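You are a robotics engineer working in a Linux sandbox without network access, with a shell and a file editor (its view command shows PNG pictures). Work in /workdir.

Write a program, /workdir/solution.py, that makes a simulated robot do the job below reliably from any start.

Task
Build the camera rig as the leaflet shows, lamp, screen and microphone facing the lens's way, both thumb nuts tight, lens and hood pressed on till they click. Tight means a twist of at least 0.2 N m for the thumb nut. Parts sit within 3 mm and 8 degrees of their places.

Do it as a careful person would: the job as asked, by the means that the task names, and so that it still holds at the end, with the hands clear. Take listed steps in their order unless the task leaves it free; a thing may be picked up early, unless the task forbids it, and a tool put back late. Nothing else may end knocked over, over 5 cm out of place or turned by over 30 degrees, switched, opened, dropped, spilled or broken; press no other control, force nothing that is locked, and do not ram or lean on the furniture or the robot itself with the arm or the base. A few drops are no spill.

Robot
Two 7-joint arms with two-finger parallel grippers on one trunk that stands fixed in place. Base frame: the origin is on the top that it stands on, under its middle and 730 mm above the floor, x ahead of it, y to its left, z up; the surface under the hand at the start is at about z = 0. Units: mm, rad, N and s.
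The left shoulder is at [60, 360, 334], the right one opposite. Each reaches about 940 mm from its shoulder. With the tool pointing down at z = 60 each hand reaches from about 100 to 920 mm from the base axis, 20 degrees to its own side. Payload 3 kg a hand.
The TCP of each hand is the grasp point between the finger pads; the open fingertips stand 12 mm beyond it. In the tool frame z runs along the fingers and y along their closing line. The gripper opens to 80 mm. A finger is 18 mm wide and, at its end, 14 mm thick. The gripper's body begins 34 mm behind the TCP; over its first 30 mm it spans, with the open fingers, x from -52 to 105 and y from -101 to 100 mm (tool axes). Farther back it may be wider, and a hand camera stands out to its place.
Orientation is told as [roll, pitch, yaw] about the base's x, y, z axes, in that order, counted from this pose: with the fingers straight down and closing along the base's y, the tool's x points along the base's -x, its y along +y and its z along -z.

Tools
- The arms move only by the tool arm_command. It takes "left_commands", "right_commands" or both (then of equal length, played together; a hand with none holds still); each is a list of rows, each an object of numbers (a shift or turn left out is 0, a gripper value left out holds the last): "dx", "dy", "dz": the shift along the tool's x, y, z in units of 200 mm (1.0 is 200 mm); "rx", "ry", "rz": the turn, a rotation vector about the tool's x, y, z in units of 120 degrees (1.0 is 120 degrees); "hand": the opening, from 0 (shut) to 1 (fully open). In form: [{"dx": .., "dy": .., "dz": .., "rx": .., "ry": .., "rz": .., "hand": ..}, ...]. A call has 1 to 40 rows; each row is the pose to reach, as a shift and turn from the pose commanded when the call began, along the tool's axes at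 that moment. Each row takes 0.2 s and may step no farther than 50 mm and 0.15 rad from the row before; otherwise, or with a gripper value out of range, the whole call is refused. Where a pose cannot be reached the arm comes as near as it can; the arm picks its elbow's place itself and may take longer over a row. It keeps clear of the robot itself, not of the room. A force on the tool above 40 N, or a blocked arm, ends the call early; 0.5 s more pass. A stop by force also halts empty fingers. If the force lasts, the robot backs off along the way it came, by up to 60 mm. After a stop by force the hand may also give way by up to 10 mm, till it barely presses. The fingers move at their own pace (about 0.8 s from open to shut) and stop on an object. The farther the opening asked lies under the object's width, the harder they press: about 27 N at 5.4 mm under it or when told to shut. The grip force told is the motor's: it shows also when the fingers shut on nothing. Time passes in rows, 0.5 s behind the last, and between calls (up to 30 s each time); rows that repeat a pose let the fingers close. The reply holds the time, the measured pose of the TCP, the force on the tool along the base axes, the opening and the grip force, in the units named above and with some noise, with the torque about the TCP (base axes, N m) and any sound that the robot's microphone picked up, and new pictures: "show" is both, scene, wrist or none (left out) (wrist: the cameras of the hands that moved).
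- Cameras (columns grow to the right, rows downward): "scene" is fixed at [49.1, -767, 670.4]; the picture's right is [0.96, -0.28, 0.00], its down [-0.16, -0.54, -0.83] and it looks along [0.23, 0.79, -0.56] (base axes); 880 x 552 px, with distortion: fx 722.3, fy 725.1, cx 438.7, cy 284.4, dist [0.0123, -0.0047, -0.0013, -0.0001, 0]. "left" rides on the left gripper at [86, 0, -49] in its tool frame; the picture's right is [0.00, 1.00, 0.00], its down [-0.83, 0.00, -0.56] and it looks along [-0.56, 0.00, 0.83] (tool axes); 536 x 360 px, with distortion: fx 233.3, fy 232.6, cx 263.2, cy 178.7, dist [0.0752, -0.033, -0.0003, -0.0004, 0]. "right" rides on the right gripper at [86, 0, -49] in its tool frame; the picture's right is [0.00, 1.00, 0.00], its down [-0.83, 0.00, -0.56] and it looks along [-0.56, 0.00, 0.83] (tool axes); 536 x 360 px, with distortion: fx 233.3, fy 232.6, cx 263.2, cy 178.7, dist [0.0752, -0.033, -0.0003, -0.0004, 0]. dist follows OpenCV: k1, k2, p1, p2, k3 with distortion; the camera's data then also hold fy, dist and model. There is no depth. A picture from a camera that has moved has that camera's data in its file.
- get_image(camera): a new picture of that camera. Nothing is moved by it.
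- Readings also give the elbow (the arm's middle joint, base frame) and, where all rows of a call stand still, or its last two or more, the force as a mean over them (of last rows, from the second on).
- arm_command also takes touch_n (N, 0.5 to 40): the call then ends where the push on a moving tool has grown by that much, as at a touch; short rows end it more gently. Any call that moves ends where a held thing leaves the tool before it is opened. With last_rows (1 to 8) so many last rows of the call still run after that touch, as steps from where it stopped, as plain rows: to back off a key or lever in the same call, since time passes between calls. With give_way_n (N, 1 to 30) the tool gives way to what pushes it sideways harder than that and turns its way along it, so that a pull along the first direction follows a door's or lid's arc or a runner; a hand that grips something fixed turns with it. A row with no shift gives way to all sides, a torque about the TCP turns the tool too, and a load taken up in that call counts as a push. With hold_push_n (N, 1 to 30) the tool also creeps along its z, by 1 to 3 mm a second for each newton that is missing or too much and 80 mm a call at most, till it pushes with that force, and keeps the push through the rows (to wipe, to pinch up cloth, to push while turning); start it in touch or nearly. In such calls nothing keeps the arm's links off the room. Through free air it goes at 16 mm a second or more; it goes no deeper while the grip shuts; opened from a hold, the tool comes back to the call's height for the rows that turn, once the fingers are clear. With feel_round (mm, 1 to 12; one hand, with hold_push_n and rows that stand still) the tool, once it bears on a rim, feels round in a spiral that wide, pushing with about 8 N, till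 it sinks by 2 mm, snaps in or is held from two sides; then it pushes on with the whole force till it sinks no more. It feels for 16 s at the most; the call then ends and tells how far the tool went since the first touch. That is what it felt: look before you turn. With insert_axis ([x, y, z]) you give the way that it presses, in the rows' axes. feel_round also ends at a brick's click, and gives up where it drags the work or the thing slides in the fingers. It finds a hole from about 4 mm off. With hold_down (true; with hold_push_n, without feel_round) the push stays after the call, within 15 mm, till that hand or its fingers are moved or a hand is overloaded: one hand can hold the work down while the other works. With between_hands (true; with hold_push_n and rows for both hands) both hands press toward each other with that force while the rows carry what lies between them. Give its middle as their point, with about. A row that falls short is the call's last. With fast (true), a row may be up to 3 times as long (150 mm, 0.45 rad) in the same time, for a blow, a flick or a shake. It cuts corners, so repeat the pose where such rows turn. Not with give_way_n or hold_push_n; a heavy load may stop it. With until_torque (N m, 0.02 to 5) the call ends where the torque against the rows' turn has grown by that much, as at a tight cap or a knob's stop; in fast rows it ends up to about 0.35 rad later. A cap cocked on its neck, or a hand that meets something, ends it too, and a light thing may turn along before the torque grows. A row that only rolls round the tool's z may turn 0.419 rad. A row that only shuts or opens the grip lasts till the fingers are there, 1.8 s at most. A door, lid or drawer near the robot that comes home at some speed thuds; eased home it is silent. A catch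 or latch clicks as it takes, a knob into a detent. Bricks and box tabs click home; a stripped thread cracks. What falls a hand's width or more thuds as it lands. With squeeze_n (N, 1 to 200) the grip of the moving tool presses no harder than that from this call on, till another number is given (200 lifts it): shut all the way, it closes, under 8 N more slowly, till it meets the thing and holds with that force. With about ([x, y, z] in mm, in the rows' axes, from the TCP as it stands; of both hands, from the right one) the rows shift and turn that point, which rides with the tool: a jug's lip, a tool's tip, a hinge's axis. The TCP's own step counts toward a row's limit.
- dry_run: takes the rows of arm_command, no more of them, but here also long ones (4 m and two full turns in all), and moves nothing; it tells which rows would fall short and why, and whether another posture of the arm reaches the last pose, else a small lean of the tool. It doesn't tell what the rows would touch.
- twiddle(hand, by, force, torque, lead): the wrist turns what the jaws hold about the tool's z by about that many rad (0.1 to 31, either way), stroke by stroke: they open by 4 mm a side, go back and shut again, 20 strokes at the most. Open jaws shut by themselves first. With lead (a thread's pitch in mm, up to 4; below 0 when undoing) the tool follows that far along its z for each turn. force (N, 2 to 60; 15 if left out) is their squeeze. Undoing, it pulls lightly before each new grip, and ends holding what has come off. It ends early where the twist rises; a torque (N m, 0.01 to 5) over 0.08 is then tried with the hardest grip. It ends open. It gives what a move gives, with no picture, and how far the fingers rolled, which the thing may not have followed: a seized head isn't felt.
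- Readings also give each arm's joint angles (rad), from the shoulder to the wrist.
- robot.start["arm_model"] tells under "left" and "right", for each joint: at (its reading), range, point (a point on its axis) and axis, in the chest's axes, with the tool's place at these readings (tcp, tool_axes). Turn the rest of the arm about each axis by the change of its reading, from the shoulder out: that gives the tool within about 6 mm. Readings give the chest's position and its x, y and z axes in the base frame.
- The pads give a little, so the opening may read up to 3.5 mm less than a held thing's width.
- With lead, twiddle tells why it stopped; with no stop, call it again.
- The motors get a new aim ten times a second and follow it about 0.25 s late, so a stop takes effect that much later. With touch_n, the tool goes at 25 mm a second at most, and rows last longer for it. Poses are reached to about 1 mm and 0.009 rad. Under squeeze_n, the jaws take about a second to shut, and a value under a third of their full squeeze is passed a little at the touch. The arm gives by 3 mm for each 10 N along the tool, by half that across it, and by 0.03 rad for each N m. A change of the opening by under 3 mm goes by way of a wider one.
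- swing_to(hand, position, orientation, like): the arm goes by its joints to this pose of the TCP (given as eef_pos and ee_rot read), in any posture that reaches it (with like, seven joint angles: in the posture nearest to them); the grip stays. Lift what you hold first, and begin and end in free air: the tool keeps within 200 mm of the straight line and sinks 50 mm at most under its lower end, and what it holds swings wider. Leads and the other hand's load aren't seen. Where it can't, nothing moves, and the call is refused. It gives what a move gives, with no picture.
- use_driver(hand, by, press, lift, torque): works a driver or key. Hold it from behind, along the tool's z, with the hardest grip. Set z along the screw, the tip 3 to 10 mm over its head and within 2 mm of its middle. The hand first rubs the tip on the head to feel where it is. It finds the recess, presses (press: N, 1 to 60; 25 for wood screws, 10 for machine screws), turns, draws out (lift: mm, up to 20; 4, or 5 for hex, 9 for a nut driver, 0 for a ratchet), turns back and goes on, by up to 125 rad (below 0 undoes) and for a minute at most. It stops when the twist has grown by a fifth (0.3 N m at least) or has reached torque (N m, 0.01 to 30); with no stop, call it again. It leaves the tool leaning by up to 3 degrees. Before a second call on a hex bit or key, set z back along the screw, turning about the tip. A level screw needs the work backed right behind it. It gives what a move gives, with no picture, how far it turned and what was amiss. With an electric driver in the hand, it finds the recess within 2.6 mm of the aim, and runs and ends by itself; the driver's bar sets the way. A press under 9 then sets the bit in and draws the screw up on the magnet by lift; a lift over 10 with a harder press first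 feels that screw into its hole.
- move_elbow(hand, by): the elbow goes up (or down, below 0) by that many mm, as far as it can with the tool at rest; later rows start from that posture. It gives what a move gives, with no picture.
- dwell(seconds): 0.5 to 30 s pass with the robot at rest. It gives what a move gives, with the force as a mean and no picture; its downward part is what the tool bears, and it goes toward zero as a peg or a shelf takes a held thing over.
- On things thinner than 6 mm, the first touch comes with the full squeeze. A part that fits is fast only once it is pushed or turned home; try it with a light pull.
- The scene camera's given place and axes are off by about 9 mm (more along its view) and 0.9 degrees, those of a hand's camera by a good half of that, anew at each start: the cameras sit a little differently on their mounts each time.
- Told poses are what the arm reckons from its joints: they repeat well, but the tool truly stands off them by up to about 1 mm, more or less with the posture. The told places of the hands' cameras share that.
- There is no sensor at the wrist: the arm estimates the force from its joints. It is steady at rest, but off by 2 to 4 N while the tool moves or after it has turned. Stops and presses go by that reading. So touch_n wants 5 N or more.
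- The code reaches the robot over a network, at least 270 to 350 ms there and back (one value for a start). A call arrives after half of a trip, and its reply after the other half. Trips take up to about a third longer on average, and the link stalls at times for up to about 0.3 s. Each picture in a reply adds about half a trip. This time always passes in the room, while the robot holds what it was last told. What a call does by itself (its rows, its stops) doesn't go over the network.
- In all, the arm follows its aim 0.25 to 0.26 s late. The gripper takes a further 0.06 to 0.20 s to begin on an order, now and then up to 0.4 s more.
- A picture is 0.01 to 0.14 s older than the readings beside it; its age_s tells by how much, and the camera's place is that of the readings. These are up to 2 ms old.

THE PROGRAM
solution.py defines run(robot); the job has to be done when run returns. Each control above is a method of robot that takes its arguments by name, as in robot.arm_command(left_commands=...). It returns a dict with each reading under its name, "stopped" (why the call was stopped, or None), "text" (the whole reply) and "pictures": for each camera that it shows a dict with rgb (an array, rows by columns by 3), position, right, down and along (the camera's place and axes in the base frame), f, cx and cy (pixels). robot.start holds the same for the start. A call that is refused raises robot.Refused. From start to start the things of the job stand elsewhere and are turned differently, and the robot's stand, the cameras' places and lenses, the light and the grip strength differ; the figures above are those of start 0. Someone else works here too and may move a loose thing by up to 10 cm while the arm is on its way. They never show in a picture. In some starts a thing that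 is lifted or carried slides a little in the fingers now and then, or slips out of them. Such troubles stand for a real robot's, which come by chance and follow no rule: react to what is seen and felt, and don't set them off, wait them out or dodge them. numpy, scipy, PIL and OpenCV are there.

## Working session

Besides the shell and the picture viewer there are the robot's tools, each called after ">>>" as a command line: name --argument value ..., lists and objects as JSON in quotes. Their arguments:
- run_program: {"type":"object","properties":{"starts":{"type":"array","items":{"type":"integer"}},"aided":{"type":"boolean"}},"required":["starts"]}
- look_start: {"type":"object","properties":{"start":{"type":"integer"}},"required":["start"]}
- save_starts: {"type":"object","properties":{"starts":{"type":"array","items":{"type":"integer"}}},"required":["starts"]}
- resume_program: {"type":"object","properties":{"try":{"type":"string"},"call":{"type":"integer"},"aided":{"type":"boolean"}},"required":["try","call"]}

Start 0 reads:
clock: 0.0
left_eef_pos: [474.9, 231.5, 335.9]
left_ee_rot: [0.002, 0.002, 0.002]
left_force: [0.0, 0.0, 0.0]
left_wrist_torque: [0.0, 0.0, 0.0]
left_opening: 80.0
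left_gripper_force: 0.1
left_joint angles: [0.122, -0.347, 0.168, 2.426, 0.063, 1.061, 0.251]
left_elbow: [27.3, 350.3, 659.1]
right_eef_pos: [496.1, -227.1, 249.4]
right_ee_rot: [0.0, 0.0, 0.0]
right_force: [0.0, 0.0, 0.0]
right_wrist_torque: [0.0, 0.0, 0.0]
right_opening: 80.0
right_gripper_force: 0.1
right_joint angles: [-0.321, -0.194, 0.614, 2.482, 0.152, 0.826, 0.182]
right_elbow: [79.9, -316.2, 657.2]
chest position: [0.1, -0.1, 333.9]
chest axes: [[1.0, 0.0004, 0.0], [-0.0004, 1.0, 0.0], [0.0, 0.0, 1.0]]
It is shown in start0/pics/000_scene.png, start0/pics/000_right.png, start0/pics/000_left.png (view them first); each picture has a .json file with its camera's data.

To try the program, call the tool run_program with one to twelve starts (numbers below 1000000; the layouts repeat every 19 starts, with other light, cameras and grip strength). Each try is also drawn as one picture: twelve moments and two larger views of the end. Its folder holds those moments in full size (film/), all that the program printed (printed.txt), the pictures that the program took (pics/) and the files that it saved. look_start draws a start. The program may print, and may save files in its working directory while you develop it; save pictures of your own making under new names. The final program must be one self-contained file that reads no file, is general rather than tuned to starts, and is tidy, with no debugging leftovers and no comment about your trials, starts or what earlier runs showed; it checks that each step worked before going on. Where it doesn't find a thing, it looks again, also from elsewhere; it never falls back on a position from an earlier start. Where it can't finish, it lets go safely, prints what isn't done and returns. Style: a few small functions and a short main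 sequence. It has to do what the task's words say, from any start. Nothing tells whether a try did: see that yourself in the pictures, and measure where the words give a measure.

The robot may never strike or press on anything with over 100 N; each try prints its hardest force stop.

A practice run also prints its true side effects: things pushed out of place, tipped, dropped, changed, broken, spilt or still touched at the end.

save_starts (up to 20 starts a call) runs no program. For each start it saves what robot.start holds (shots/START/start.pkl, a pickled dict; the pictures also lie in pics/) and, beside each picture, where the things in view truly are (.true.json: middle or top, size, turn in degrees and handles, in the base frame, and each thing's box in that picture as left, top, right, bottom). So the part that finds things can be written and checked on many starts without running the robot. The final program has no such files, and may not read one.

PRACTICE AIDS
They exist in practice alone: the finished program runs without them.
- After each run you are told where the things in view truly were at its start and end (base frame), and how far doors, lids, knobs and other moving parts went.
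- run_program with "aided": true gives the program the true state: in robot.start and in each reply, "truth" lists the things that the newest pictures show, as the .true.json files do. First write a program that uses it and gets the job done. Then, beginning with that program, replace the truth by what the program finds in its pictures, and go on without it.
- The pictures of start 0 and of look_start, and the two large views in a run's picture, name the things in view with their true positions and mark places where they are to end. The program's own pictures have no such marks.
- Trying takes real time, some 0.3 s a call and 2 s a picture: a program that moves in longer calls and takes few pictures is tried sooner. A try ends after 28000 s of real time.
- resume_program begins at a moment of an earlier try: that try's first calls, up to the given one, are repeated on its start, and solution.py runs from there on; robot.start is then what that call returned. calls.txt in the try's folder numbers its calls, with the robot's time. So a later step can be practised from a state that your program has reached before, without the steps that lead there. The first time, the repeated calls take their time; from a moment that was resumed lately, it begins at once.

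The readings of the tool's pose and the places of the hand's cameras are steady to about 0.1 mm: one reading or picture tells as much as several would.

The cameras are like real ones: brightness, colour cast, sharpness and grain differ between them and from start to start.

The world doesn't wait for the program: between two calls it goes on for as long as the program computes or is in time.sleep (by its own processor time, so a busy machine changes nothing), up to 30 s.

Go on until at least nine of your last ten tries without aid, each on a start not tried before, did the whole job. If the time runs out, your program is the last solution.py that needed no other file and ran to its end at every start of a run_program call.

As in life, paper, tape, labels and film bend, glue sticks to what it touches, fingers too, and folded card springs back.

```bash
cd /workdir; ls -laR . | head -50; cat start0/pics/*.json
```

```text
.:
total 16
drwxr-xr-x  4 agent agent 4096 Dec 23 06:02 .
drwxr-xr-x 22 root  root  4096 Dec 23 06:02 ..
drwxr-xr-x  2 agent agent 4096 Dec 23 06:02 pics
drwxr-xr-x  3 agent agent 4096 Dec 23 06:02 start0

./pics:
total 8
drwxr-xr-x 2 agent agent 4096 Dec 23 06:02 .
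drwxr-xr-x 4 agent agent 4096 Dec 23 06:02 ..

./start0:
total 12
drwxr-xr-x 3 agent agent 4096 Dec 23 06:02 .
drwxr-xr-x 4 agent agent 4096 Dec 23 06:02 ..
drwxr-xr-x 2 agent agent 4096 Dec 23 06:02 pics

./start0/pics:
total 1248
drwxr-xr-x 2 agent agent   4096 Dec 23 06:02 .
drwxr-xr-x 3 agent agent   4096 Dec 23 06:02 ..
-rw-r--r-- 1 agent agent    271 Jan  1  1970 000_left.json
-rw-r--r-- 1 agent agent 273228 Jan  1  1970 000_left.png
-rw-r--r-- 1 agent agent    271 Jan  1  1970 000_right.json
-rw-r--r-- 1 agent agent 284943 Jan  1  1970 000_right.png
-rw-r--r-- 1 agent agent    273 Jan  1  1970 000_scene.json
-rw-r--r-- 1 agent agent 692989 Jan  1  1970 000_scene.png
{"position": [388.3, 231.2, 384.0], "right": [0.0006, 1.0, 0.0037], "down": [0.8276, -0.0025, 0.5614], "along": [0.5614, 0.0028, -0.8275], "f": 233.3, "cx": 263.2, "cy": 178.7, "fy": 232.6, "dist": [0.0752, -0.033, -0.0003, -0.0004, 0], "model": "radial", "age_s": 0.021}{"position": [410.7, -227.3, 298.2], "right": [0.0024, 1.0, 0.0019], "down": [0.8274, -0.0031, 0.5617], "along": [0.5617, 0.0002, -0.8274], "f": 233.3, "cx": 263.2, "cy": 178.7, "fy": 232.6, "dist": [0.0752, -0.033, -0.0003, -0.0004, 0], "model": "radial", "age_s": 0.02}{"position": [49.1, -767.0, 670.4], "right": [0.9596, -0.2812, 0.0], "down": [-0.158, -0.5393, -0.8271], "along": [0.2326, 0.7938, -0.562], "f": 722.3, "cx": 438.7, "cy": 284.4, "fy": 725.1, "dist": [0.0123, -0.0047, -0.0013, -0.0001, 0], "model": "radial", "age_s": 0.029}
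```

View /workdir/start0/pics/000_scene.png

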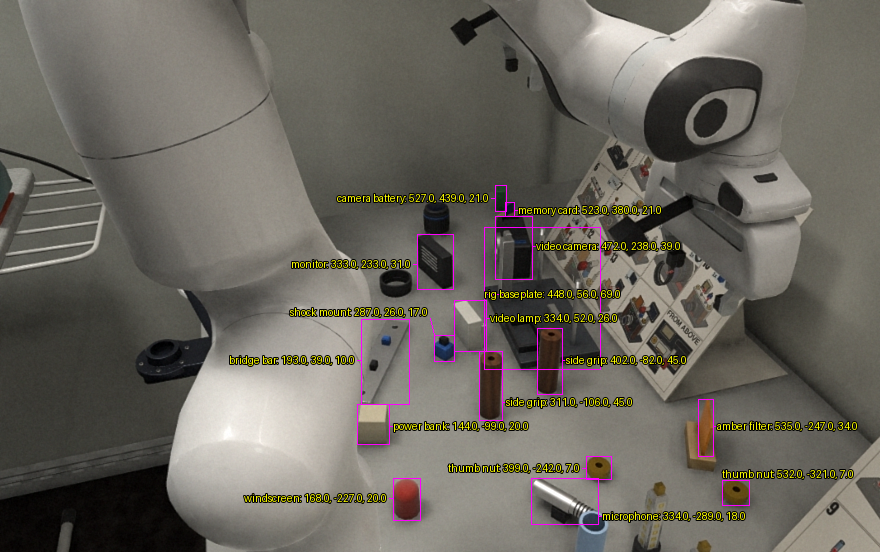

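View /workdir/start0/pics/000_right.png

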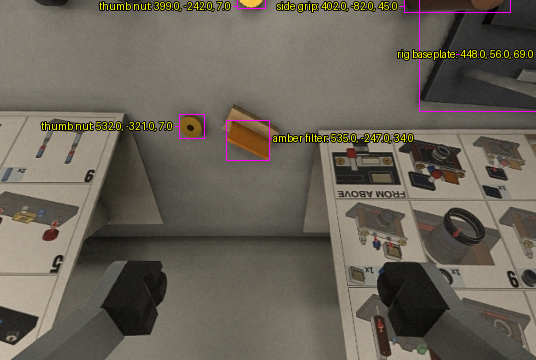

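View /workdir/start0/pics/000_left.png

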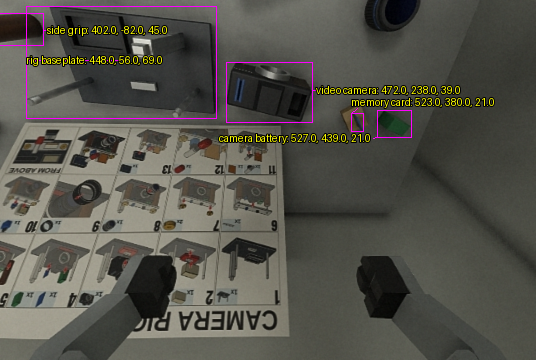

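>>> save_starts --starts '[0,1,2,3,4,5,6,7,8,9,10,11,12,13,14,15,16,17,18]'

```text
shots/0: start.pkl, pics/000_scene.true.json, pics/000_right.true.json, pics/000_left.true.json
shots/1: start.pkl, pics/000_scene.true.json, pics/000_right.true.json, pics/000_left.true.json
shots/2: start.pkl, pics/000_scene.true.json, pics/000_right.true.json, pics/000_left.true.json
shots/3: start.pkl, pics/000_scene.true.json, pics/000_right.true.json, pics/000_left.true.json
shots/4: start.pkl, pics/000_scene.true.json, pics/000_right.true.json, pics/000_left.true.json
shots/5: start.pkl, pics/000_scene.true.json, pics/000_right.true.json, pics/000_left.true.json
shots/6: start.pkl, pics/000_scene.true.json, pics/000_right.true.json, pics/000_left.true.json
shots/7: start.pkl, pics/000_scene.true.json, pics/000_right.true.json, pics/000_left.true.json
shots/8: start.pkl, pics/000_scene.true.json, pics/000_right.true.json, pics/000_left.true.json
shots/9: start.pkl, pics/000_scene.true.json, pics/000_right.true.json, pics/000_left.true.json
shots/10: start.pkl, pics/000_scene.true.json, pics/000_right.true.json, pics/000_left.true.json
shots/11: start.pkl, pics/000_scene.true.json, pics/000_right.true.json, pics/000_left.true.json
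shots/12: start.pkl, pics/000_scene.true.json, pics/000_right.true.json, pics/000_left.true.json
shots/13: start.pkl, pics/000_scene.true.json, pics/000_right.true.json, pics/000_left.true.json
shots/14: start.pkl, pics/000_scene.true.json, pics/000_right.true.json, pics/000_left.true.json
shots/15: start.pkl, pics/000_scene.true.json, pics/000_right.true.json, pics/000_left.true.json
shots/16: start.pkl, pics/000_scene.true.json, pics/000_right.true.json, pics/000_left.true.json
shots/17: start.pkl, pics/000_scene.true.json, pics/000_right.true.json, pics/000_left.true.json
shots/18: start.pkl, pics/000_scene.true.json, pics/000_right.true.json, pics/000_left.true.json
```

>>> look_start --start 1

```text
clock: 0.0
left_eef_pos: [556.1, 67.4, 350.2]
left_ee_rot: [0.0, 0.0, 0.002]
left_force: [0.0, 0.0, 0.0]
left_wrist_torque: [0.0, 0.0, 0.0]
left_opening: 80.1
left_gripper_force: 0.1
left_joint angles: [0.454, 0.072, 0.082, 1.932, -0.007, 1.138, 0.539]
left_elbow: [151.2, 307.8, 643.0]
right_eef_pos: [513.7, -433.2, 255.9]
right_ee_rot: [0.0, 0.0, 0.0]
right_force: [0.0, 0.0, 0.0]
right_wrist_torque: [0.0, 0.0, 0.0]
right_opening: 80.1
right_gripper_force: 0.0
right_joint angles: [-0.171, -0.161, 0.01, 2.466, 0.003, 0.836, -0.162]
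right_elbow: [91.0, -364.0, 659.0]
chest position: [-0.0, -0.0, 334.0]
chest axes: [[1.0, 0.0004, 0.0], [-0.0004, 1.0, 0.0], [0.0, 0.0, 1.0]]
pictures: runs/002_start1/pics/000_scene.png, runs/002_start1/pics/000_right.png, runs/002_start1/pics/000_left.png
```

```bash
cd /workdir; ls shots/0 shots/0/pics; cat shots/0/pics/*.true.json; nproc; free -g; python3 -c "
import pickle
d=pickle.load(open('shots/0/start.pkl','rb'))
for k,v in d.items():
    if k!='pictures': print(k,v)
for k,v in d['pictures'].items(): print(k,{a:(b if a!='rgb' else b.shape) for a,b in v.items()})
"; pip list 2>/dev/null
```

```text
shots/0:
pics
start.pkl

shots/0/pics:
000_left.json
000_left.png
000_left.true.json
000_right.json
000_right.png
000_right.true.json
000_scene.json
000_scene.png
000_scene.true.json
{"time_s": 0.0, "things": [{"name": "rig baseplate", "centre": [448.0, 56.0, 69.0], "size": [200.0, 120.0, 137.0], "yaw": 86.0, "tilt": 0, "foot_top_z": [0.0, 137.0], "box": [26, 6, 216, 118]}, {"name": "video camera", "centre": [472.0, 238.0, 39.0], "size": [110.0, 78.0, 53.0], "yaw": -103.0, "tilt": 90, "foot_top_z": [0.0, 78.0], "box": [226, 62, 312, 122]}, {"name": "camera battery", "centre": [527.0, 439.0, 21.0], "size": [18.0, 30.0, 42.0], "yaw": -23.0, "tilt": 0, "foot_top_z": [0.0, 42.0], "box": [377, 110, 411, 137]}, {"name": "memory card", "centre": [523.0, 380.0, 21.0], "size": [2.0, 24.0, 32.0], "yaw": -58.0, "tilt": 0, "foot_top_z": [5.0, 37.0], "box": [351, 113, 363, 131]}, {"name": "side grip", "centre": [311.0, -106.0, 45.0], "size": [28.0, 28.0, 91.0], "yaw": -49.0, "tilt": 0, "foot_top_z": [0.0, 91.0]}, {"name": "side grip", "centre": [402.0, -82.0, 45.0], "size": [28.0, 28.0, 91.0], "yaw": 153.0, "tilt": 0, "foot_top_z": [0.0, 91.0], "box": [-15, 13, 43, 45]}, {"name":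 "bridge bar", "centre": [193.0, 39.0, 10.0], "size": [184.0, 36.0, 20.0], "yaw": 59.0, "tilt": 0, "foot_top_z": [0.0, 20.0]}, {"name": "video lamp", "centre": [334.0, 52.0, 26.0], "size": [56.0, 28.0, 52.0], "yaw": 96.0, "tilt": 0, "foot_top_z": [0.0, 52.0]}, {"name": "amber filter", "centre": [535.0, -247.0, 34.0], "size": [50.0, 3.0, 58.0], "yaw": -119.0, "tilt": 2, "foot_top_z": [5.0, 63.0]}, {"name": "shock mount", "centre": [287.0, 26.0, 17.0], "size": [20.0, 24.0, 34.0], "yaw": -148.0, "tilt": 0, "foot_top_z": [0.0, 34.0]}, {"name": "microphone", "centre": [334.0, -289.0, 18.0], "size": [19.0, 78.0, 35.0], "yaw": 35.0, "tilt": 0, "foot_top_z": [0.0, 35.0]}, {"name": "windscreen", "centre": [168.0, -227.0, 20.0], "size": [30.0, 30.0, 39.0], "yaw": -26.0, "tilt": 0, "foot_top_z": [0.0, 39.0]}, {"name": "monitor", "centre": [333.0, 233.0, 31.0], "size": [84.0, 20.0, 62.0], "yaw": -75.0, "tilt": 0, "foot_top_z": [0.0, 62.0]}, {"name": "power bank", "centre": [144.0, -99.0, 20.0], "size": [60.0, 32.0, 40.0], "yaw": 162.0, "tilt": 0, "foot_top_z": [0.0, 40.0]}, {"name": "thumb nut", "centre": [532.0, -321.0, 7.0], "size": [27.0, 27.0, 14.0], "yaw": -154.0, "tilt": 0, "foot_top_z": [0.0, 14.0]}, {"name": "thumb nut", "centre": [399.0, -242.0, 7.0], "size": [27.0, 27.0, 14.0], "yaw": -179.0, "tilt": 0, "foot_top_z": [0.0, 14.0]}]}{"time_s": 0.0, "things": [{"name": "rig baseplate", "centre": [448.0, 56.0, 69.0], "size": [200.0, 120.0, 137.0], "yaw": 86.0, "tilt": 0, "foot_top_z": [0.0, 137.0], "box": [419, -7, 542, 111]}, {"name": "video camera", "centre": [472.0, 238.0, 39.0], "size": [110.0, 78.0, 53.0], "yaw": -103.0, "tilt": 90, "foot_top_z": [0.0, 78.0]}, {"name": "camera battery", "centre": [527.0, 439.0, 21.0], "size": [18.0, 30.0, 42.0], "yaw": -23.0, "tilt": 0, "foot_top_z":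 [0.0, 42.0]}, {"name": "memory card", "centre": [523.0, 380.0, 21.0], "size": [2.0, 24.0, 32.0], "yaw": -58.0, "tilt": 0, "foot_top_z": [5.0, 37.0]}, {"name": "side grip", "centre": [311.0, -106.0, 45.0], "size": [28.0, 28.0, 91.0], "yaw": -49.0, "tilt": 0, "foot_top_z": [0.0, 91.0]}, {"name": "side grip", "centre": [402.0, -82.0, 45.0], "size": [28.0, 28.0, 91.0], "yaw": 153.0, "tilt": 0, "foot_top_z": [0.0, 91.0], "box": [404, -7, 510, 12]}, {"name": "bridge bar", "centre": [193.0, 39.0, 10.0], "size": [184.0, 36.0, 20.0], "yaw": 59.0, "tilt": 0, "foot_top_z": [0.0, 20.0]}, {"name": "video lamp", "centre": [334.0, 52.0, 26.0], "size": [56.0, 28.0, 52.0], "yaw": 96.0, "tilt": 0, "foot_top_z": [0.0, 52.0]}, {"name": "amber filter", "centre": [535.0, -247.0, 34.0], "size": [50.0, 3.0, 58.0], "yaw": -119.0, "tilt": 2, "foot_top_z": [5.0, 63.0], "box": [226, 120, 269, 160]}, {"name": "shock mount", "centre": [287.0, 26.0, 17.0], "size": [20.0, 24.0, 34.0], "yaw": -148.0, "tilt": 0, "foot_top_z": [0.0, 34.0]}, {"name": "microphone", "centre": [334.0, -289.0, 18.0], "size": [19.0, 78.0, 35.0], "yaw": 35.0, "tilt": 0, "foot_top_z": [0.0, 35.0]}, {"name": "windscreen", "centre": [168.0, -227.0, 20.0], "size": [30.0, 30.0, 39.0], "yaw": -26.0, "tilt": 0, "foot_top_z": [0.0, 39.0]}, {"name": "monitor", "centre": [333.0, 233.0, 31.0], "size": [84.0, 20.0, 62.0], "yaw": -75.0, "tilt": 0, "foot_top_z": [0.0, 62.0]}, {"name": "power bank", "centre": [144.0, -99.0, 20.0], "size": [60.0, 32.0, 40.0], "yaw": 162.0, "tilt": 0, "foot_top_z": [0.0, 40.0]}, {"name": "thumb nut", "centre": [532.0, -321.0, 7.0], "size": [27.0, 27.0, 14.0], "yaw": -154.0, "tilt": 0, "foot_top_z": [0.0, 14.0], "box": [179, 114, 204, 138]}, {"name": "thumb nut", "centre": [399.0, -242.0, 7.0], "size": [27.0, 27.0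, 14.0], "yaw": -179.0, "tilt": 0, "foot_top_z": [0.0, 14.0], "box": [237, -6, 265, 8]}]}{"time_s": 0.0, "things": [{"name": "rig baseplate", "centre": [448.0, 56.0, 69.0], "size": [200.0, 120.0, 137.0], "yaw": 86.0, "tilt": 0, "foot_top_z": [0.0, 137.0], "box": [484, 227, 600, 369]}, {"name": "video camera", "centre": [472.0, 238.0, 39.0], "size": [110.0, 78.0, 53.0], "yaw": -103.0, "tilt": 90, "foot_top_z": [0.0, 78.0], "box": [495, 216, 532, 279]}, {"name": "camera battery", "centre": [527.0, 439.0, 21.0], "size": [18.0, 30.0, 42.0], "yaw": -23.0, "tilt": 0, "foot_top_z": [0.0, 42.0], "box": [495, 185, 506, 211]}, {"name": "memory card", "centre": [523.0, 380.0, 21.0], "size": [2.0, 24.0, 32.0], "yaw": -58.0, "tilt": 0, "foot_top_z": [5.0, 37.0], "box": [505, 202, 514, 216]}, {"name": "side grip", "centre": [311.0, -106.0, 45.0], "size": [28.0, 28.0, 91.0], "yaw": -49.0, "tilt": 0, "foot_top_z": [0.0, 91.0], "box": [479, 351, 502, 420]}, {"name": "side grip", "centre": [402.0, -82.0, 45.0], "size": [28.0, 28.0, 91.0], "yaw": 153.0, "tilt": 0, "foot_top_z": [0.0, 91.0], "box": [537, 328, 562, 394]}, {"name": "bridge bar", "centre": [193.0, 39.0, 10.0], "size": [184.0, 36.0, 20.0], "yaw": 59.0, "tilt": 0, "foot_top_z": [0.0, 20.0], "box": [361, 319, 409, 404]}, {"name": "video lamp", "centre": [334.0, 52.0, 26.0], "size": [56.0, 28.0, 52.0], "yaw": 96.0, "tilt": 0, "foot_top_z": [0.0, 52.0], "box": [454, 300, 486, 351]}, {"name": "amber filter", "centre": [535.0, -247.0, 34.0], "size": [50.0, 3.0, 58.0], "yaw": -119.0, "tilt": 2, "foot_top_z": [5.0, 63.0], "box": [698, 399, 713, 456]}, {"name": "shock mount", "centre": [287.0, 26.0, 17.0], "size": [20.0, 24.0, 34.0], "yaw": -148.0, "tilt": 0, "foot_top_z": [0.0, 34.0], "box": [434, 335, 454, 361]}, {"name": "microphone",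 "centre": [334.0, -289.0, 18.0], "size": [19.0, 78.0, 35.0], "yaw": 35.0, "tilt": 0, "foot_top_z": [0.0, 35.0], "box": [531, 478, 598, 524]}, {"name": "windscreen", "centre": [168.0, -227.0, 20.0], "size": [30.0, 30.0, 39.0], "yaw": -26.0, "tilt": 0, "foot_top_z": [0.0, 39.0], "box": [393, 478, 420, 520]}, {"name": "monitor", "centre": [333.0, 233.0, 31.0], "size": [84.0, 20.0, 62.0], "yaw": -75.0, "tilt": 0, "foot_top_z": [0.0, 62.0], "box": [417, 234, 453, 289]}, {"name": "power bank", "centre": [144.0, -99.0, 20.0], "size": [60.0, 32.0, 40.0], "yaw": 162.0, "tilt": 0, "foot_top_z": [0.0, 40.0], "box": [357, 404, 389, 444]}, {"name": "thumb nut", "centre": [532.0, -321.0, 7.0], "size": [27.0, 27.0, 14.0], "yaw": -154.0, "tilt": 0, "foot_top_z": [0.0, 14.0], "box": [722, 480, 749, 505]}, {"name": "thumb nut", "centre": [399.0, -242.0, 7.0], "size": [27.0, 27.0, 14.0], "yaw": -179.0, "tilt": 0, "foot_top_z": [0.0, 14.0], "box": [586, 456, 611, 479]}]}2
               total        used        free      shared  buff/cache   available
Mem:               3           0           3           0           0           3
Swap:              0           0           0
stopped None
text clock: 0.0
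left_eef_pos: [474.9, 231.5, 335.9]
left_ee_rot: [0.002, 0.002, 0.002]
left_force: [0.0, 0.0, 0.0]
left_wrist_torque: [0.0, 0.0, 0.0]
left_opening: 80.0
left_gripper_force: 0.1
left_joint angles: [0.122, -0.347, 0.168, 2.426, 0.063, 1.061, 0.251]
left_elbow: [27.3, 350.3, 659.1]
right_eef_pos: [496.1, -227.1, 249.4]
right_ee_rot: [0.0, 0.0, 0.0]
right_force: [0.0, 0.0, 0.0]
right_wrist_torque: [0.0, 0.0, 0.0]
right_opening: 80.0
right_gripper_force: 0.1
right_joint angles: [-0.321, -0.194, 0.614, 2.482, 0.152, 0.826, 0.182]
right_elbow: [79.9, -316.2, 657.2]
chest position: [0.1, -0.1, 333.9]
chest axes: [[1.0, 0.0004, 0.0], [-0.0004, 1.0, 0.0], [0.0, 0.0, 1.0]]
clock 0.0
left_eef_pos [474.9, 231.5, 335.9]
left_ee_rot [0.002, 0.002, 0.002]
left_force [0.0, 0.0, 0.0]
left_wrist_torque [0.0, 0.0, 0.0]
left_opening 80.0
left_gripper_force 0.1
left_joint angles [0.122, -0.347, 0.168, 2.426, 0.063, 1.061, 0.251]
left_elbow [27.3, 350.3, 659.1]
right_eef_pos [496.1, -227.1, 249.4]
right_ee_rot [0.0, 0.0, 0.0]
right_force [0.0, 0.0, 0.0]
right_wrist_torque [0.0, 0.0, 0.0]
right_opening 80.0
right_gripper_force 0.1
right_joint angles [-0.321, -0.194, 0.614, 2.482, 0.152, 0.826, 0.182]
right_elbow [79.9, -316.2, 657.2]
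chest position [0.1, -0.1, 333.9]
chest axes [[1.0, 0.0004, 0.0], [-0.0004, 1.0, 0.0], [0.0, 0.0, 1.0]]
arm_model {'left': {'at': [0.12287, -0.34732, 0.16738, 2.42531, 0.06301, 1.06151, 0.2508], 'range': [[-2.86234, 2.86234], [-1.72788, 1.72788], [-2.86234, 2.86234], [0.10472, 3.03687], [-2.86234, 2.86234], [-0.57596, 3.12414], [-3.64774, 2.07694]], 'point': [[60.0, 360.0, 0.0], [60.0, 360.0, 0.0], [-46.8, 373.2, 297.2], [27.5, 350.2, 324.9], [389.8, 252.6, 209.0], [389.8, 252.6, 209.0], [475.0, 231.1, 101.9]], 'axis': [[0.0, 0.0, -1.0], [0.1225, 0.9925, 0.0], [0.3379, -0.0417, -0.9403], [0.2763, 0.9594, 0.0567], [-0.8456, 0.2147, 0.4888], [0.247, 0.969, 0.0017], [0.0009, -0.002, 1.0]], 'slides': [False, False, False, False, False, False, False], 'tcp': [474.9, 231.3, 1.9], 'tool_axes': [[-1.0, -0.0013, 0.0009], [-0.0013, 1.0, 0.002], [-0.0009, 0.002, -1.0]]}, 'right': {'at': [-0.32027, -0.19391, 0.61453, 2.48151, 0.15202, 0.82519, 0.18221], 'range': [[-2.86234, 2.86234], [-1.72788, 1.72788], [-2.86234, 2.86234], [0.10472, 3.03687], [-2.86234, 2.86234], [-0.57596, 3.12414], [-3.64774, 2.07694]], 'point': [[60.0, -360.0, 0.0], [60.0, -360.0, 0.0], [2.2, -340.8, 310.1], [80.0, -316.5, 323.1], [409.5, -243.2, 122.4], [409.5, -243.2, 122.4], [496.1, -227.3, 15.4]], 'axis': [[0.0, 0.0, 1.0], [0.3149, 0.9491, 0.0], [-0.1829, 0.0607, 0.9813], [-0.2797, 0.9536, -0.1111], [0.7224, 0.1328, -0.6786], [-0.1807, 0.9835, 0.0002], [-0.0003, 0.0001, -1.0]], 'slides': [False, False, False, False, False, False, False], 'tcp': [496.0, -227.3, -84.6], 'tool_axes': [[-1.0, 0.0005, 0.0003], [0.0005, 1.0, 0.0001], [-0.0003, 0.0001, -1.0]]}}
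scene {'position': array([  49.1, -767. ,  670.4]), 'right': array([ 0.9596, -0.2812,  0.    ]), 'down': array([-0.158 , -0.5393, -0.8271]), 'along': array([ 0.2326,  0.7938, -0.562 ]), 'f': 722.3, 'cx': 438.7, 'cy': 284.4, 'fy': 725.1, 'dist': array([ 0.0123, -0.0047, -0.0013, -0.0001,  0.    ]), 'model': 'radial', 'age_s': 0.029, 'rgb': (552, 880, 3)}
right {'position': array([ 410.7, -227.3,  298.2]), 'right': array([0.0024, 1.    , 0.0019]), 'down': array([ 0.8274, -0.0031,  0.5617]), 'along': array([ 5.617e-01,  2.000e-04, -8.274e-01]), 'f': 233.3, 'cx': 263.2, 'cy': 178.7, 'fy': 232.6, 'dist': array([ 0.0752, -0.033 , -0.0003, -0.0004,  0.    ]), 'model': 'radial', 'age_s': 0.02, 'rgb': (360, 536, 3)}
left {'position': array([388.3, 231.2, 384. ]), 'right': array([6.0e-04, 1.0e+00, 3.7e-03]), 'down': array([ 0.8276, -0.0025,  0.5614]), 'along': array([ 0.5614,  0.0028, -0.8275]), 'f': 233.3, 'cx': 263.2, 'cy': 178.7, 'fy': 232.6, 'dist': array([ 0.0752, -0.033 , -0.0003, -0.0004,  0.    ]), 'model': 'radial', 'age_s': 0.021, 'rgb': (360, 536, 3)}
```

View /workdir/runs/002_start1/pics/000_scene.png

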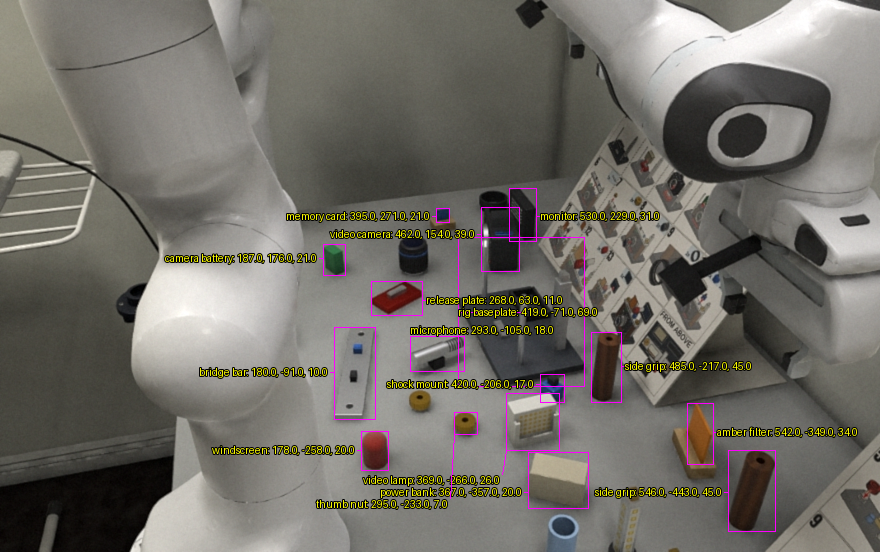

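```bash
cd /workdir; mkdir -p v; python3 -c "
import pickle,json,numpy as np
from PIL import Image
for g in range(0,19,4):
    ims=[pickle.load(open(f'shots/{s}/start.pkl','rb'))['pictures']['scene']['rgb'] for s in range(g,min(g+4,19))]
    while len(ims)<4: ims.append(ims[0]*0)
    Image.fromarray(np.vstack([np.hstack(ims[:2]),np.hstack(ims[2:])])).save(f'v/sc{g}.png')
for s in range(19):
    t=json.load(open(f'shots/{s}/pics/000_scene.true.json'))['things']
    d=pickle.load(open(f'shots/{s}/start.pkl','rb'))
    print(s,d['left_eef_pos'],d['right_eef_pos'],d['chest position'],d['pictures']['scene']['position'],len(t))
    print('   ',' | '.join(f\"{x['name']} {x['centre'][0]:.0f},{x['centre'][1]:.0f},{x['centre'][2]:.0f} y{x['yaw']:.0f}\" for x in t))
"; python3 -c "import cv2,scipy,numpy,sys;print(cv2.__version__,scipy.__version__,numpy.__version__,sys.version)"; which gcc cc g++; python3 -c "import torch" ; python3 -c "import sklearn"; python3 -c "import matplotlib"; python3 -c "import mujoco"
```

```text
0 [474.9, 231.5, 335.9] [496.1, -227.1, 249.4] [0.1, -0.1, 333.9] [  49.1 -767.   670.4] 16
    rig baseplate 448,56,69 y86 | video camera 472,238,39 y-103 | camera battery 527,439,21 y-23 | memory card 523,380,21 y-58 | side grip 311,-106,45 y-49 | side grip 402,-82,45 y153 | bridge bar 193,39,10 y59 | video lamp 334,52,26 y96 | amber filter 535,-247,34 y-119 | shock mount 287,26,17 y-148 | microphone 334,-289,18 y35 | windscreen 168,-227,20 y-26 | monitor 333,233,31 y-75 | power bank 144,-99,20 y162 | thumb nut 532,-321,7 y-154 | thumb nut 399,-242,7 y-179
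1 [556.1, 67.4, 350.2] [513.7, -433.2, 255.9] [-0.0, -0.0, 334.0] [  99.6 -880.   653. ] 16
    rig baseplate 419,-71,69 y-88 | release plate 268,63,11 y-150 | video camera 462,154,39 y-101 | camera battery 187,176,21 y26 | memory card 395,271,21 y-85 | side grip 485,-217,45 y-58 | side grip 546,-443,45 y84 | bridge bar 180,-91,10 y75 | video lamp 369,-266,26 y4 | amber filter 542,-349,34 y-102 | shock mount 420,-206,17 y23 | microphone 293,-105,18 y106 | windscreen 178,-258,20 y-176 | monitor 530,229,31 y-89 | power bank 367,-357,20 y-31 | thumb nut 295,-233,7 y-78
2 [569.7, 60.8, 279.4] [502.7, -468.0, 263.5] [-0.0, 0.2, 334.1] [ -39. -898.  679.] 16
    rig baseplate 410,-50,69 y-90 | release plate 294,183,11 y15 | video camera 474,136,39 y-101 | camera battery 502,-63,21 y15 | memory card 462,273,21 y-89 | side grip 456,-461,45 y-26 | side grip 306,-375,45 y-55 | bridge bar 245,-14,10 y108 | amber filter 451,-354,34 y-69 | shock mount 321,-266,17 y137 | microphone 501,-185,18 y1 | windscreen 637,-412,20 y151 | power bank 257,-210,20 y86 | thumb nut 245,-312,7 y-71 | thumb nut 273,-144,7 y-26 | camera lens 385,218,26 y-72
3 [598.5, 209.1, 353.1] [564.5, -203.4, 278.9] [-0.1, 0.2, 333.9] [-117.3 -306.4  928.2] 16
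    rig baseplate 430,13,69 y-86 | release plate 182,208,11 y55 | video camera 483,264,39 y-83 | camera battery 363,184,21 y-117 | memory card 384,288,21 y-85 | side grip 368,-151,45 y164 | side grip 300,-251,45 y-118 | bridge bar 268,50,10 y-89 | video lamp 168,107,26 y-112 | amber filter 444,-148,34 y-78 | shock mount 327,55,17 y120 | microphone 372,-234,18 y42 | windscreen 530,-249,20 y-19 | monitor 517,441,31 y-177 | power bank 208,-213,20 y-155 | thumb nut 239,-122,7 y-96
4 [669.6, 185.1, 353.6] [551.8, -336.9, 267.1] [0.0, -0.0, 334.0] [ 122.3   41.4 1046.5] 16
    rig baseplate 393,-33,69 y-92 | release plate 576,401,11 y-53 | video camera 436,251,39 y-110 | camera battery 335,337,21 y125 | memory card 551,300,21 y-87 | side grip 589,-259,45 y47 | side grip 281,-176,45 y-139 | bridge bar 277,264,10 y-170 | video lamp 374,-252,26 y-150 | amber filter 464,-279,34 y-100 | shock mount 502,-98,17 y175 | microphone 194,-167,18 y148 | windscreen 368,-184,20 y-10 | monitor 256,38,31 y179 | power bank 120,-194,20 y-80 | thumb nut 139,22,7 y-91
5 [558.8, 200.1, 296.9] [496.5, -306.9, 281.8] [0.0, -0.1, 334.1] [  75.6 -653.3  819.8] 16
    rig baseplate 435,-4,69 y89 | release plate 326,165,11 y-91 | video camera 424,184,39 y-108 | camera battery 215,76,21 y168 | memory card 440,339,21 y-60 | side grip 394,-341,45 y-122 | side grip 525,-370,45 y-93 | bridge bar 195,-34,10 y26 | video lamp 193,-246,26 y137 | amber filter 481,-305,34 y-76 | shock mount 286,-165,17 y-116 | microphone 368,-202,18 y121 | windscreen 457,-228,20 y70 | monitor 243,251,31 y77 | power bank 192,-139,20 y-173 | thumb nut 275,65,7 y-57
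6 [546.9, 263.1, 329.5] [654.5, -193.3, 279.8] [-0.1, -0.0, 334.0] [ 161.7 -582.1  698. ] 16
    rig baseplate 410,50,69 y-90 | release plate 177,8,11 y-72 | video camera 469,263,39 y-105 | camera battery 398,385,21 y42 | memory card 495,374,21 y-100 | side grip 423,-97,45 y-154 | side grip 566,-238,45 y-39 | bridge bar 260,50,10 y-90 | video lamp 304,-96,26 y-65 | amber filter 459,-170,34 y-91 | shock mount 362,214,17 y-14 | microphone 370,-187,18 y19 | windscreen 314,61,20 y6 | monitor 176,189,31 y141 | power bank 226,-230,20 y-148 | thumb nut 209,-143,7 y-121
7 [617.2, 212.0, 320.5] [486.9, -275.9, 262.2] [0.2, 0.1, 333.8] [  84.8  107.5 1039.9] 16
    rig baseplate 409,-62,69 y-18 | release plate 191,43,11 y87 | video camera 476,151,39 y-106 | camera battery 573,305,21 y-70 | memory card 358,310,21 y-116 | side grip 473,-190,45 y-75 | side grip 325,-339,45 y86 | bridge bar 260,-50,10 y-90 | video lamp 416,-222,26 y106 | amber filter 477,-373,34 y-101 | shock mount 488,-306,17 y144 | microphone 329,-226,18 y139 | windscreen 257,-245,20 y171 | monitor 188,240,31 y-143 | power bank 404,-363,20 y-63 | thumb nut 209,-343,7 y-57
8 [511.6, 245.9, 295.0] [491.2, -268.9, 301.9] [-0.0, 0.0, 333.9] [   4.4   85.2 1096.3] 16
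    rig baseplate 381,6,69 y-82 | release plate 296,178,11 y-43 | video camera 430,219,39 y-97 | camera battery 191,133,21 y18 | memory card 442,331,21 y-60 | side grip 347,-144,45 y-47 | side grip 294,-265,45 y70 | bridge bar 153,-100,10 y-20 | video lamp 200,57,26 y-71 | amber filter 497,-285,34 y-91 | shock mount 147,33,17 y-80 | microphone 334,-323,18 y-95 | windscreen 424,-251,20 y-52 | monitor 180,234,31 y-28 | power bank 563,-310,20 y-141 | thumb nut 192,-187,7 y22
9 [563.4, 157.5, 335.1] [470.2, -369.2, 255.9] [-0.0, 0.0, 334.1] [  45.4 -875.4  415.2] 16
    rig baseplate 399,-77,69 y-180 | release plate 340,294,11 y120 | video camera 461,130,39 y-98 | camera battery 673,190,21 y-89 | memory card 465,252,21 y-62 | side grip 387,-370,45 y-106 | side grip 381,-279,45 y115 | bridge bar 259,-60,10 y89 | amber filter 579,-329,34 y-116 | shock mount 364,151,17 y-104 | microphone 201,-232,18 y130 | windscreen 334,-212,20 y77 | monitor 154,22,31 y-13 | power bank 251,-395,20 y12 | thumb nut 398,-203,7 y36 | thumb nut 475,-193,7 y108
10 [576.9, 71.1, 283.9] [372.5, -399.2, 354.0] [0.1, -0.0, 334.0] [  11.9 -833.8  681.4] 16
    rig baseplate 430,-77,69 y-104 | release plate 565,275,11 y159 | video camera 393,118,39 y-66 | camera battery 236,141,21 y115 | memory card 535,205,21 y-123 | side grip 386,-268,45 y16 | side grip 323,-358,45 y-106 | bridge bar 236,35,10 y23 | video lamp 222,-132,26 y55 | amber filter 455,-260,34 y-104 | microphone 202,-368,18 y136 | windscreen 588,-433,20 y2 | monitor 257,217,31 y177 | power bank 551,-363,20 y-97 | thumb nut 452,-448,7 y-34 | camera lens 484,116,26 y6
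11 [554.3, 76.7, 269.9] [421.6, -398.0, 255.7] [-0.0, 0.1, 333.9] [ -23.4   18.7 1037.4] 16
    rig baseplate 361,-84,69 y-77 | release plate 556,238,11 y100 | video camera 384,122,39 y-80 | camera battery 314,159,21 y-59 | memory card 489,258,21 y-90 | side grip 391,-230,45 y-127 | side grip 332,-277,45 y-103 | bridge bar 118,-214,10 y-173 | video lamp 213,-107,26 y106 | amber filter 432,-376,34 y-92 | shock mount 547,-330,17 y29 | microphone 222,-369,18 y-106 | windscreen 259,-283,20 y-108 | monitor 107,46,31 y90 | power bank 343,-367,20 y-78 | thumb nut 181,70,7 y-158
12 [518.9, 223.5, 293.7] [552.3, -307.9, 271.5] [-0.0, 0.1, 333.9] [  23.7  -22.8 1091.6] 16
    rig baseplate 416,58,69 y-103 | release plate 272,-4,11 y48 | video camera 431,255,39 y-62 | camera battery 194,21,21 y-100 | memory card 452,366,21 y-84 | side grip 190,-239,45 y176 | side grip 257,118,45 y-158 | bridge bar 182,168,10 y-95 | video lamp 235,-132,26 y71 | amber filter 432,-265,34 y-92 | shock mount 493,-273,17 y-154 | microphone 436,-122,18 y92 | windscreen 693,-257,20 y6 | monitor 235,320,31 y-112 | power bank 139,-88,20 y179 | thumb nut 310,-86,7 y-165
13 [593.5, 30.1, 311.5] [494.6, -454.4, 270.3] [-0.1, 0.1, 334.0] [  82.6  -90.4 1098.9] 16
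    rig baseplate 425,-95,69 y-88 | release plate 197,12,11 y-91 | video camera 443,98,39 y-88 | camera battery 136,12,21 y-61 | memory card 447,296,21 y-91 | side grip 314,-229,45 y-68 | side grip 320,-41,45 y-81 | bridge bar 261,-100,10 y-89 | video lamp 143,-110,26 y-53 | amber filter 602,-328,34 y-87 | shock mount 241,115,17 y30 | microphone 488,-433,18 y153 | windscreen 484,-269,20 y172 | monitor 306,196,31 y-23 | power bank 355,-338,20 y-97 | thumb nut 169,-251,7 y-56
14 [556.6, 63.5, 306.7] [512.5, -353.9, 319.5] [0.2, 0.1, 334.0] [  32.5 -189.1 1005.9] 16
    rig baseplate 372,-134,69 y11 | release plate 189,46,11 y-44 | video camera 477,164,39 y-73 | camera battery 264,156,21 y-105 | memory card 592,258,21 y-88 | side grip 349,-268,45 y-69 | side grip 440,-23,45 y2 | bridge bar 149,-156,10 y-51 | video lamp 355,16,26 y71 | amber filter 513,-362,34 y-85 | shock mount 317,-411,17 y-103 | microphone 602,-355,18 y65 | windscreen 410,-305,20 y122 | monitor 342,256,31 y-113 | power bank 398,-386,20 y39 | thumb nut 430,50,7 y-35
15 [325.7, 458.0, 352.9] [555.2, 72.1, 343.5] [-0.0, -0.0, 334.0] [-172.6 -336.5  709.6] 16
    rig baseplate 308,253,69 y97 | release plate 433,309,11 y-102 | video camera 410,448,39 y-114 | camera battery 242,539,21 y63 | memory card 513,549,21 y-71 | side grip 434,-10,45 y-139 | side grip 184,37,45 y-98 | bridge bar 211,408,10 y0 | video lamp 274,89,26 y-49 | amber filter 540,-38,34 y-78 | shock mount 100,193,17 y128 | microphone 620,-28,18 y33 | windscreen 462,-187,20 y0 | monitor 169,498,31 y144 | power bank 298,4,20 y-38 | thumb nut 189,329,7 y37
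16 [549.3, 312.3, 282.4] [602.3, -252.1, 256.5] [-0.3, 0.2, 334.1] [  38.1   81.7 1079.9] 16
    rig baseplate 421,54,69 y-91 | release plate 173,19,11 y177 | video camera 468,239,39 y-92 | camera battery 205,239,21 y169 | memory card 431,376,21 y-62 | side grip 478,-124,45 y-47 | side grip 425,-224,45 y11 | bridge bar 241,113,10 y156 | video lamp 218,-279,26 y69 | amber filter 476,-246,34 y-88 | shock mount 239,-170,17 y-178 | microphone 554,-245,18 y153 | windscreen 423,-117,20 y-58 | monitor 382,442,31 y9 | power bank 252,-81,20 y-58 | thumb nut 350,-115,7 y-111
17 [528.2, 245.6, 308.0] [495.9, -170.8, 346.1] [0.1, 0.0, 333.9] [  67.    85.5 1136.3] 16
    rig baseplate 417,61,69 y91 | release plate 251,326,11 y-172 | video camera 426,243,39 y-107 | camera battery 315,142,21 y3 | memory card 558,346,21 y-95 | side grip 227,138,45 y150 | side grip 320,39,45 y83 | bridge bar 181,-1,10 y148 | video lamp 106,-130,26 y-147 | amber filter 459,-165,34 y-90 | shock mount 379,-242,17 y91 | microphone 389,-116,18 y-11 | windscreen 246,-126,20 y-38 | monitor 183,220,31 y-151 | power bank 305,-192,20 y-104 | thumb nut 323,-78,7 y-38
18 [587.0, 218.5, 285.8] [554.9, -194.3, 256.5] [0.2, 0.1, 333.8] [-128.3   63.1 1297.7] 16
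    rig baseplate 425,56,69 y-86 | release plate 112,122,11 y-175 | video camera 441,237,39 y-102 | camera battery 165,10,21 y124 | memory card 345,220,21 y-123 | side grip 489,-89,45 y-5 | side grip 405,-256,45 y-157 | bridge bar 255,-38,10 y107 | video lamp 421,-99,26 y-79 | amber filter 606,-228,34 y-66 | shock mount 181,-165,17 y128 | microphone 340,-282,18 y-8 | windscreen 482,-139,20 y13 | monitor 255,145,31 y81 | power bank 345,-137,20 y-60 | thumb nut 478,-223,7 y72
4.12.0 1.16.1 2.3.5 3.13.15 (main, Aug  5 2026, 12:25:43) [GCC 15.3.0]which: no gcc in (/usr/local/sbin:/usr/local/bin:/usr/sbin:/usr/bin:/sbin:/bin)
which: no cc in (/usr/local/sbin:/usr/local/bin:/usr/sbin:/usr/bin:/sbin:/bin)
which: no g++ in (/usr/local/sbin:/usr/local/bin:/usr/sbin:/usr/bin:/sbin:/bin)
Traceback (most recent call last):
  File "<string>", line 1, in <module>
    import torch
ModuleNotFoundError: No module named 'torch'
Traceback (most recent call last):
  File "<string>", line 1, in <module>
    import sklearn
ModuleNotFoundError: No module named 'sklearn'
Traceback (most recent call last):
  File "<string>", line 1, in <module>
    import matplotlib
ModuleNotFoundError: No module named 'matplotlib'
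```

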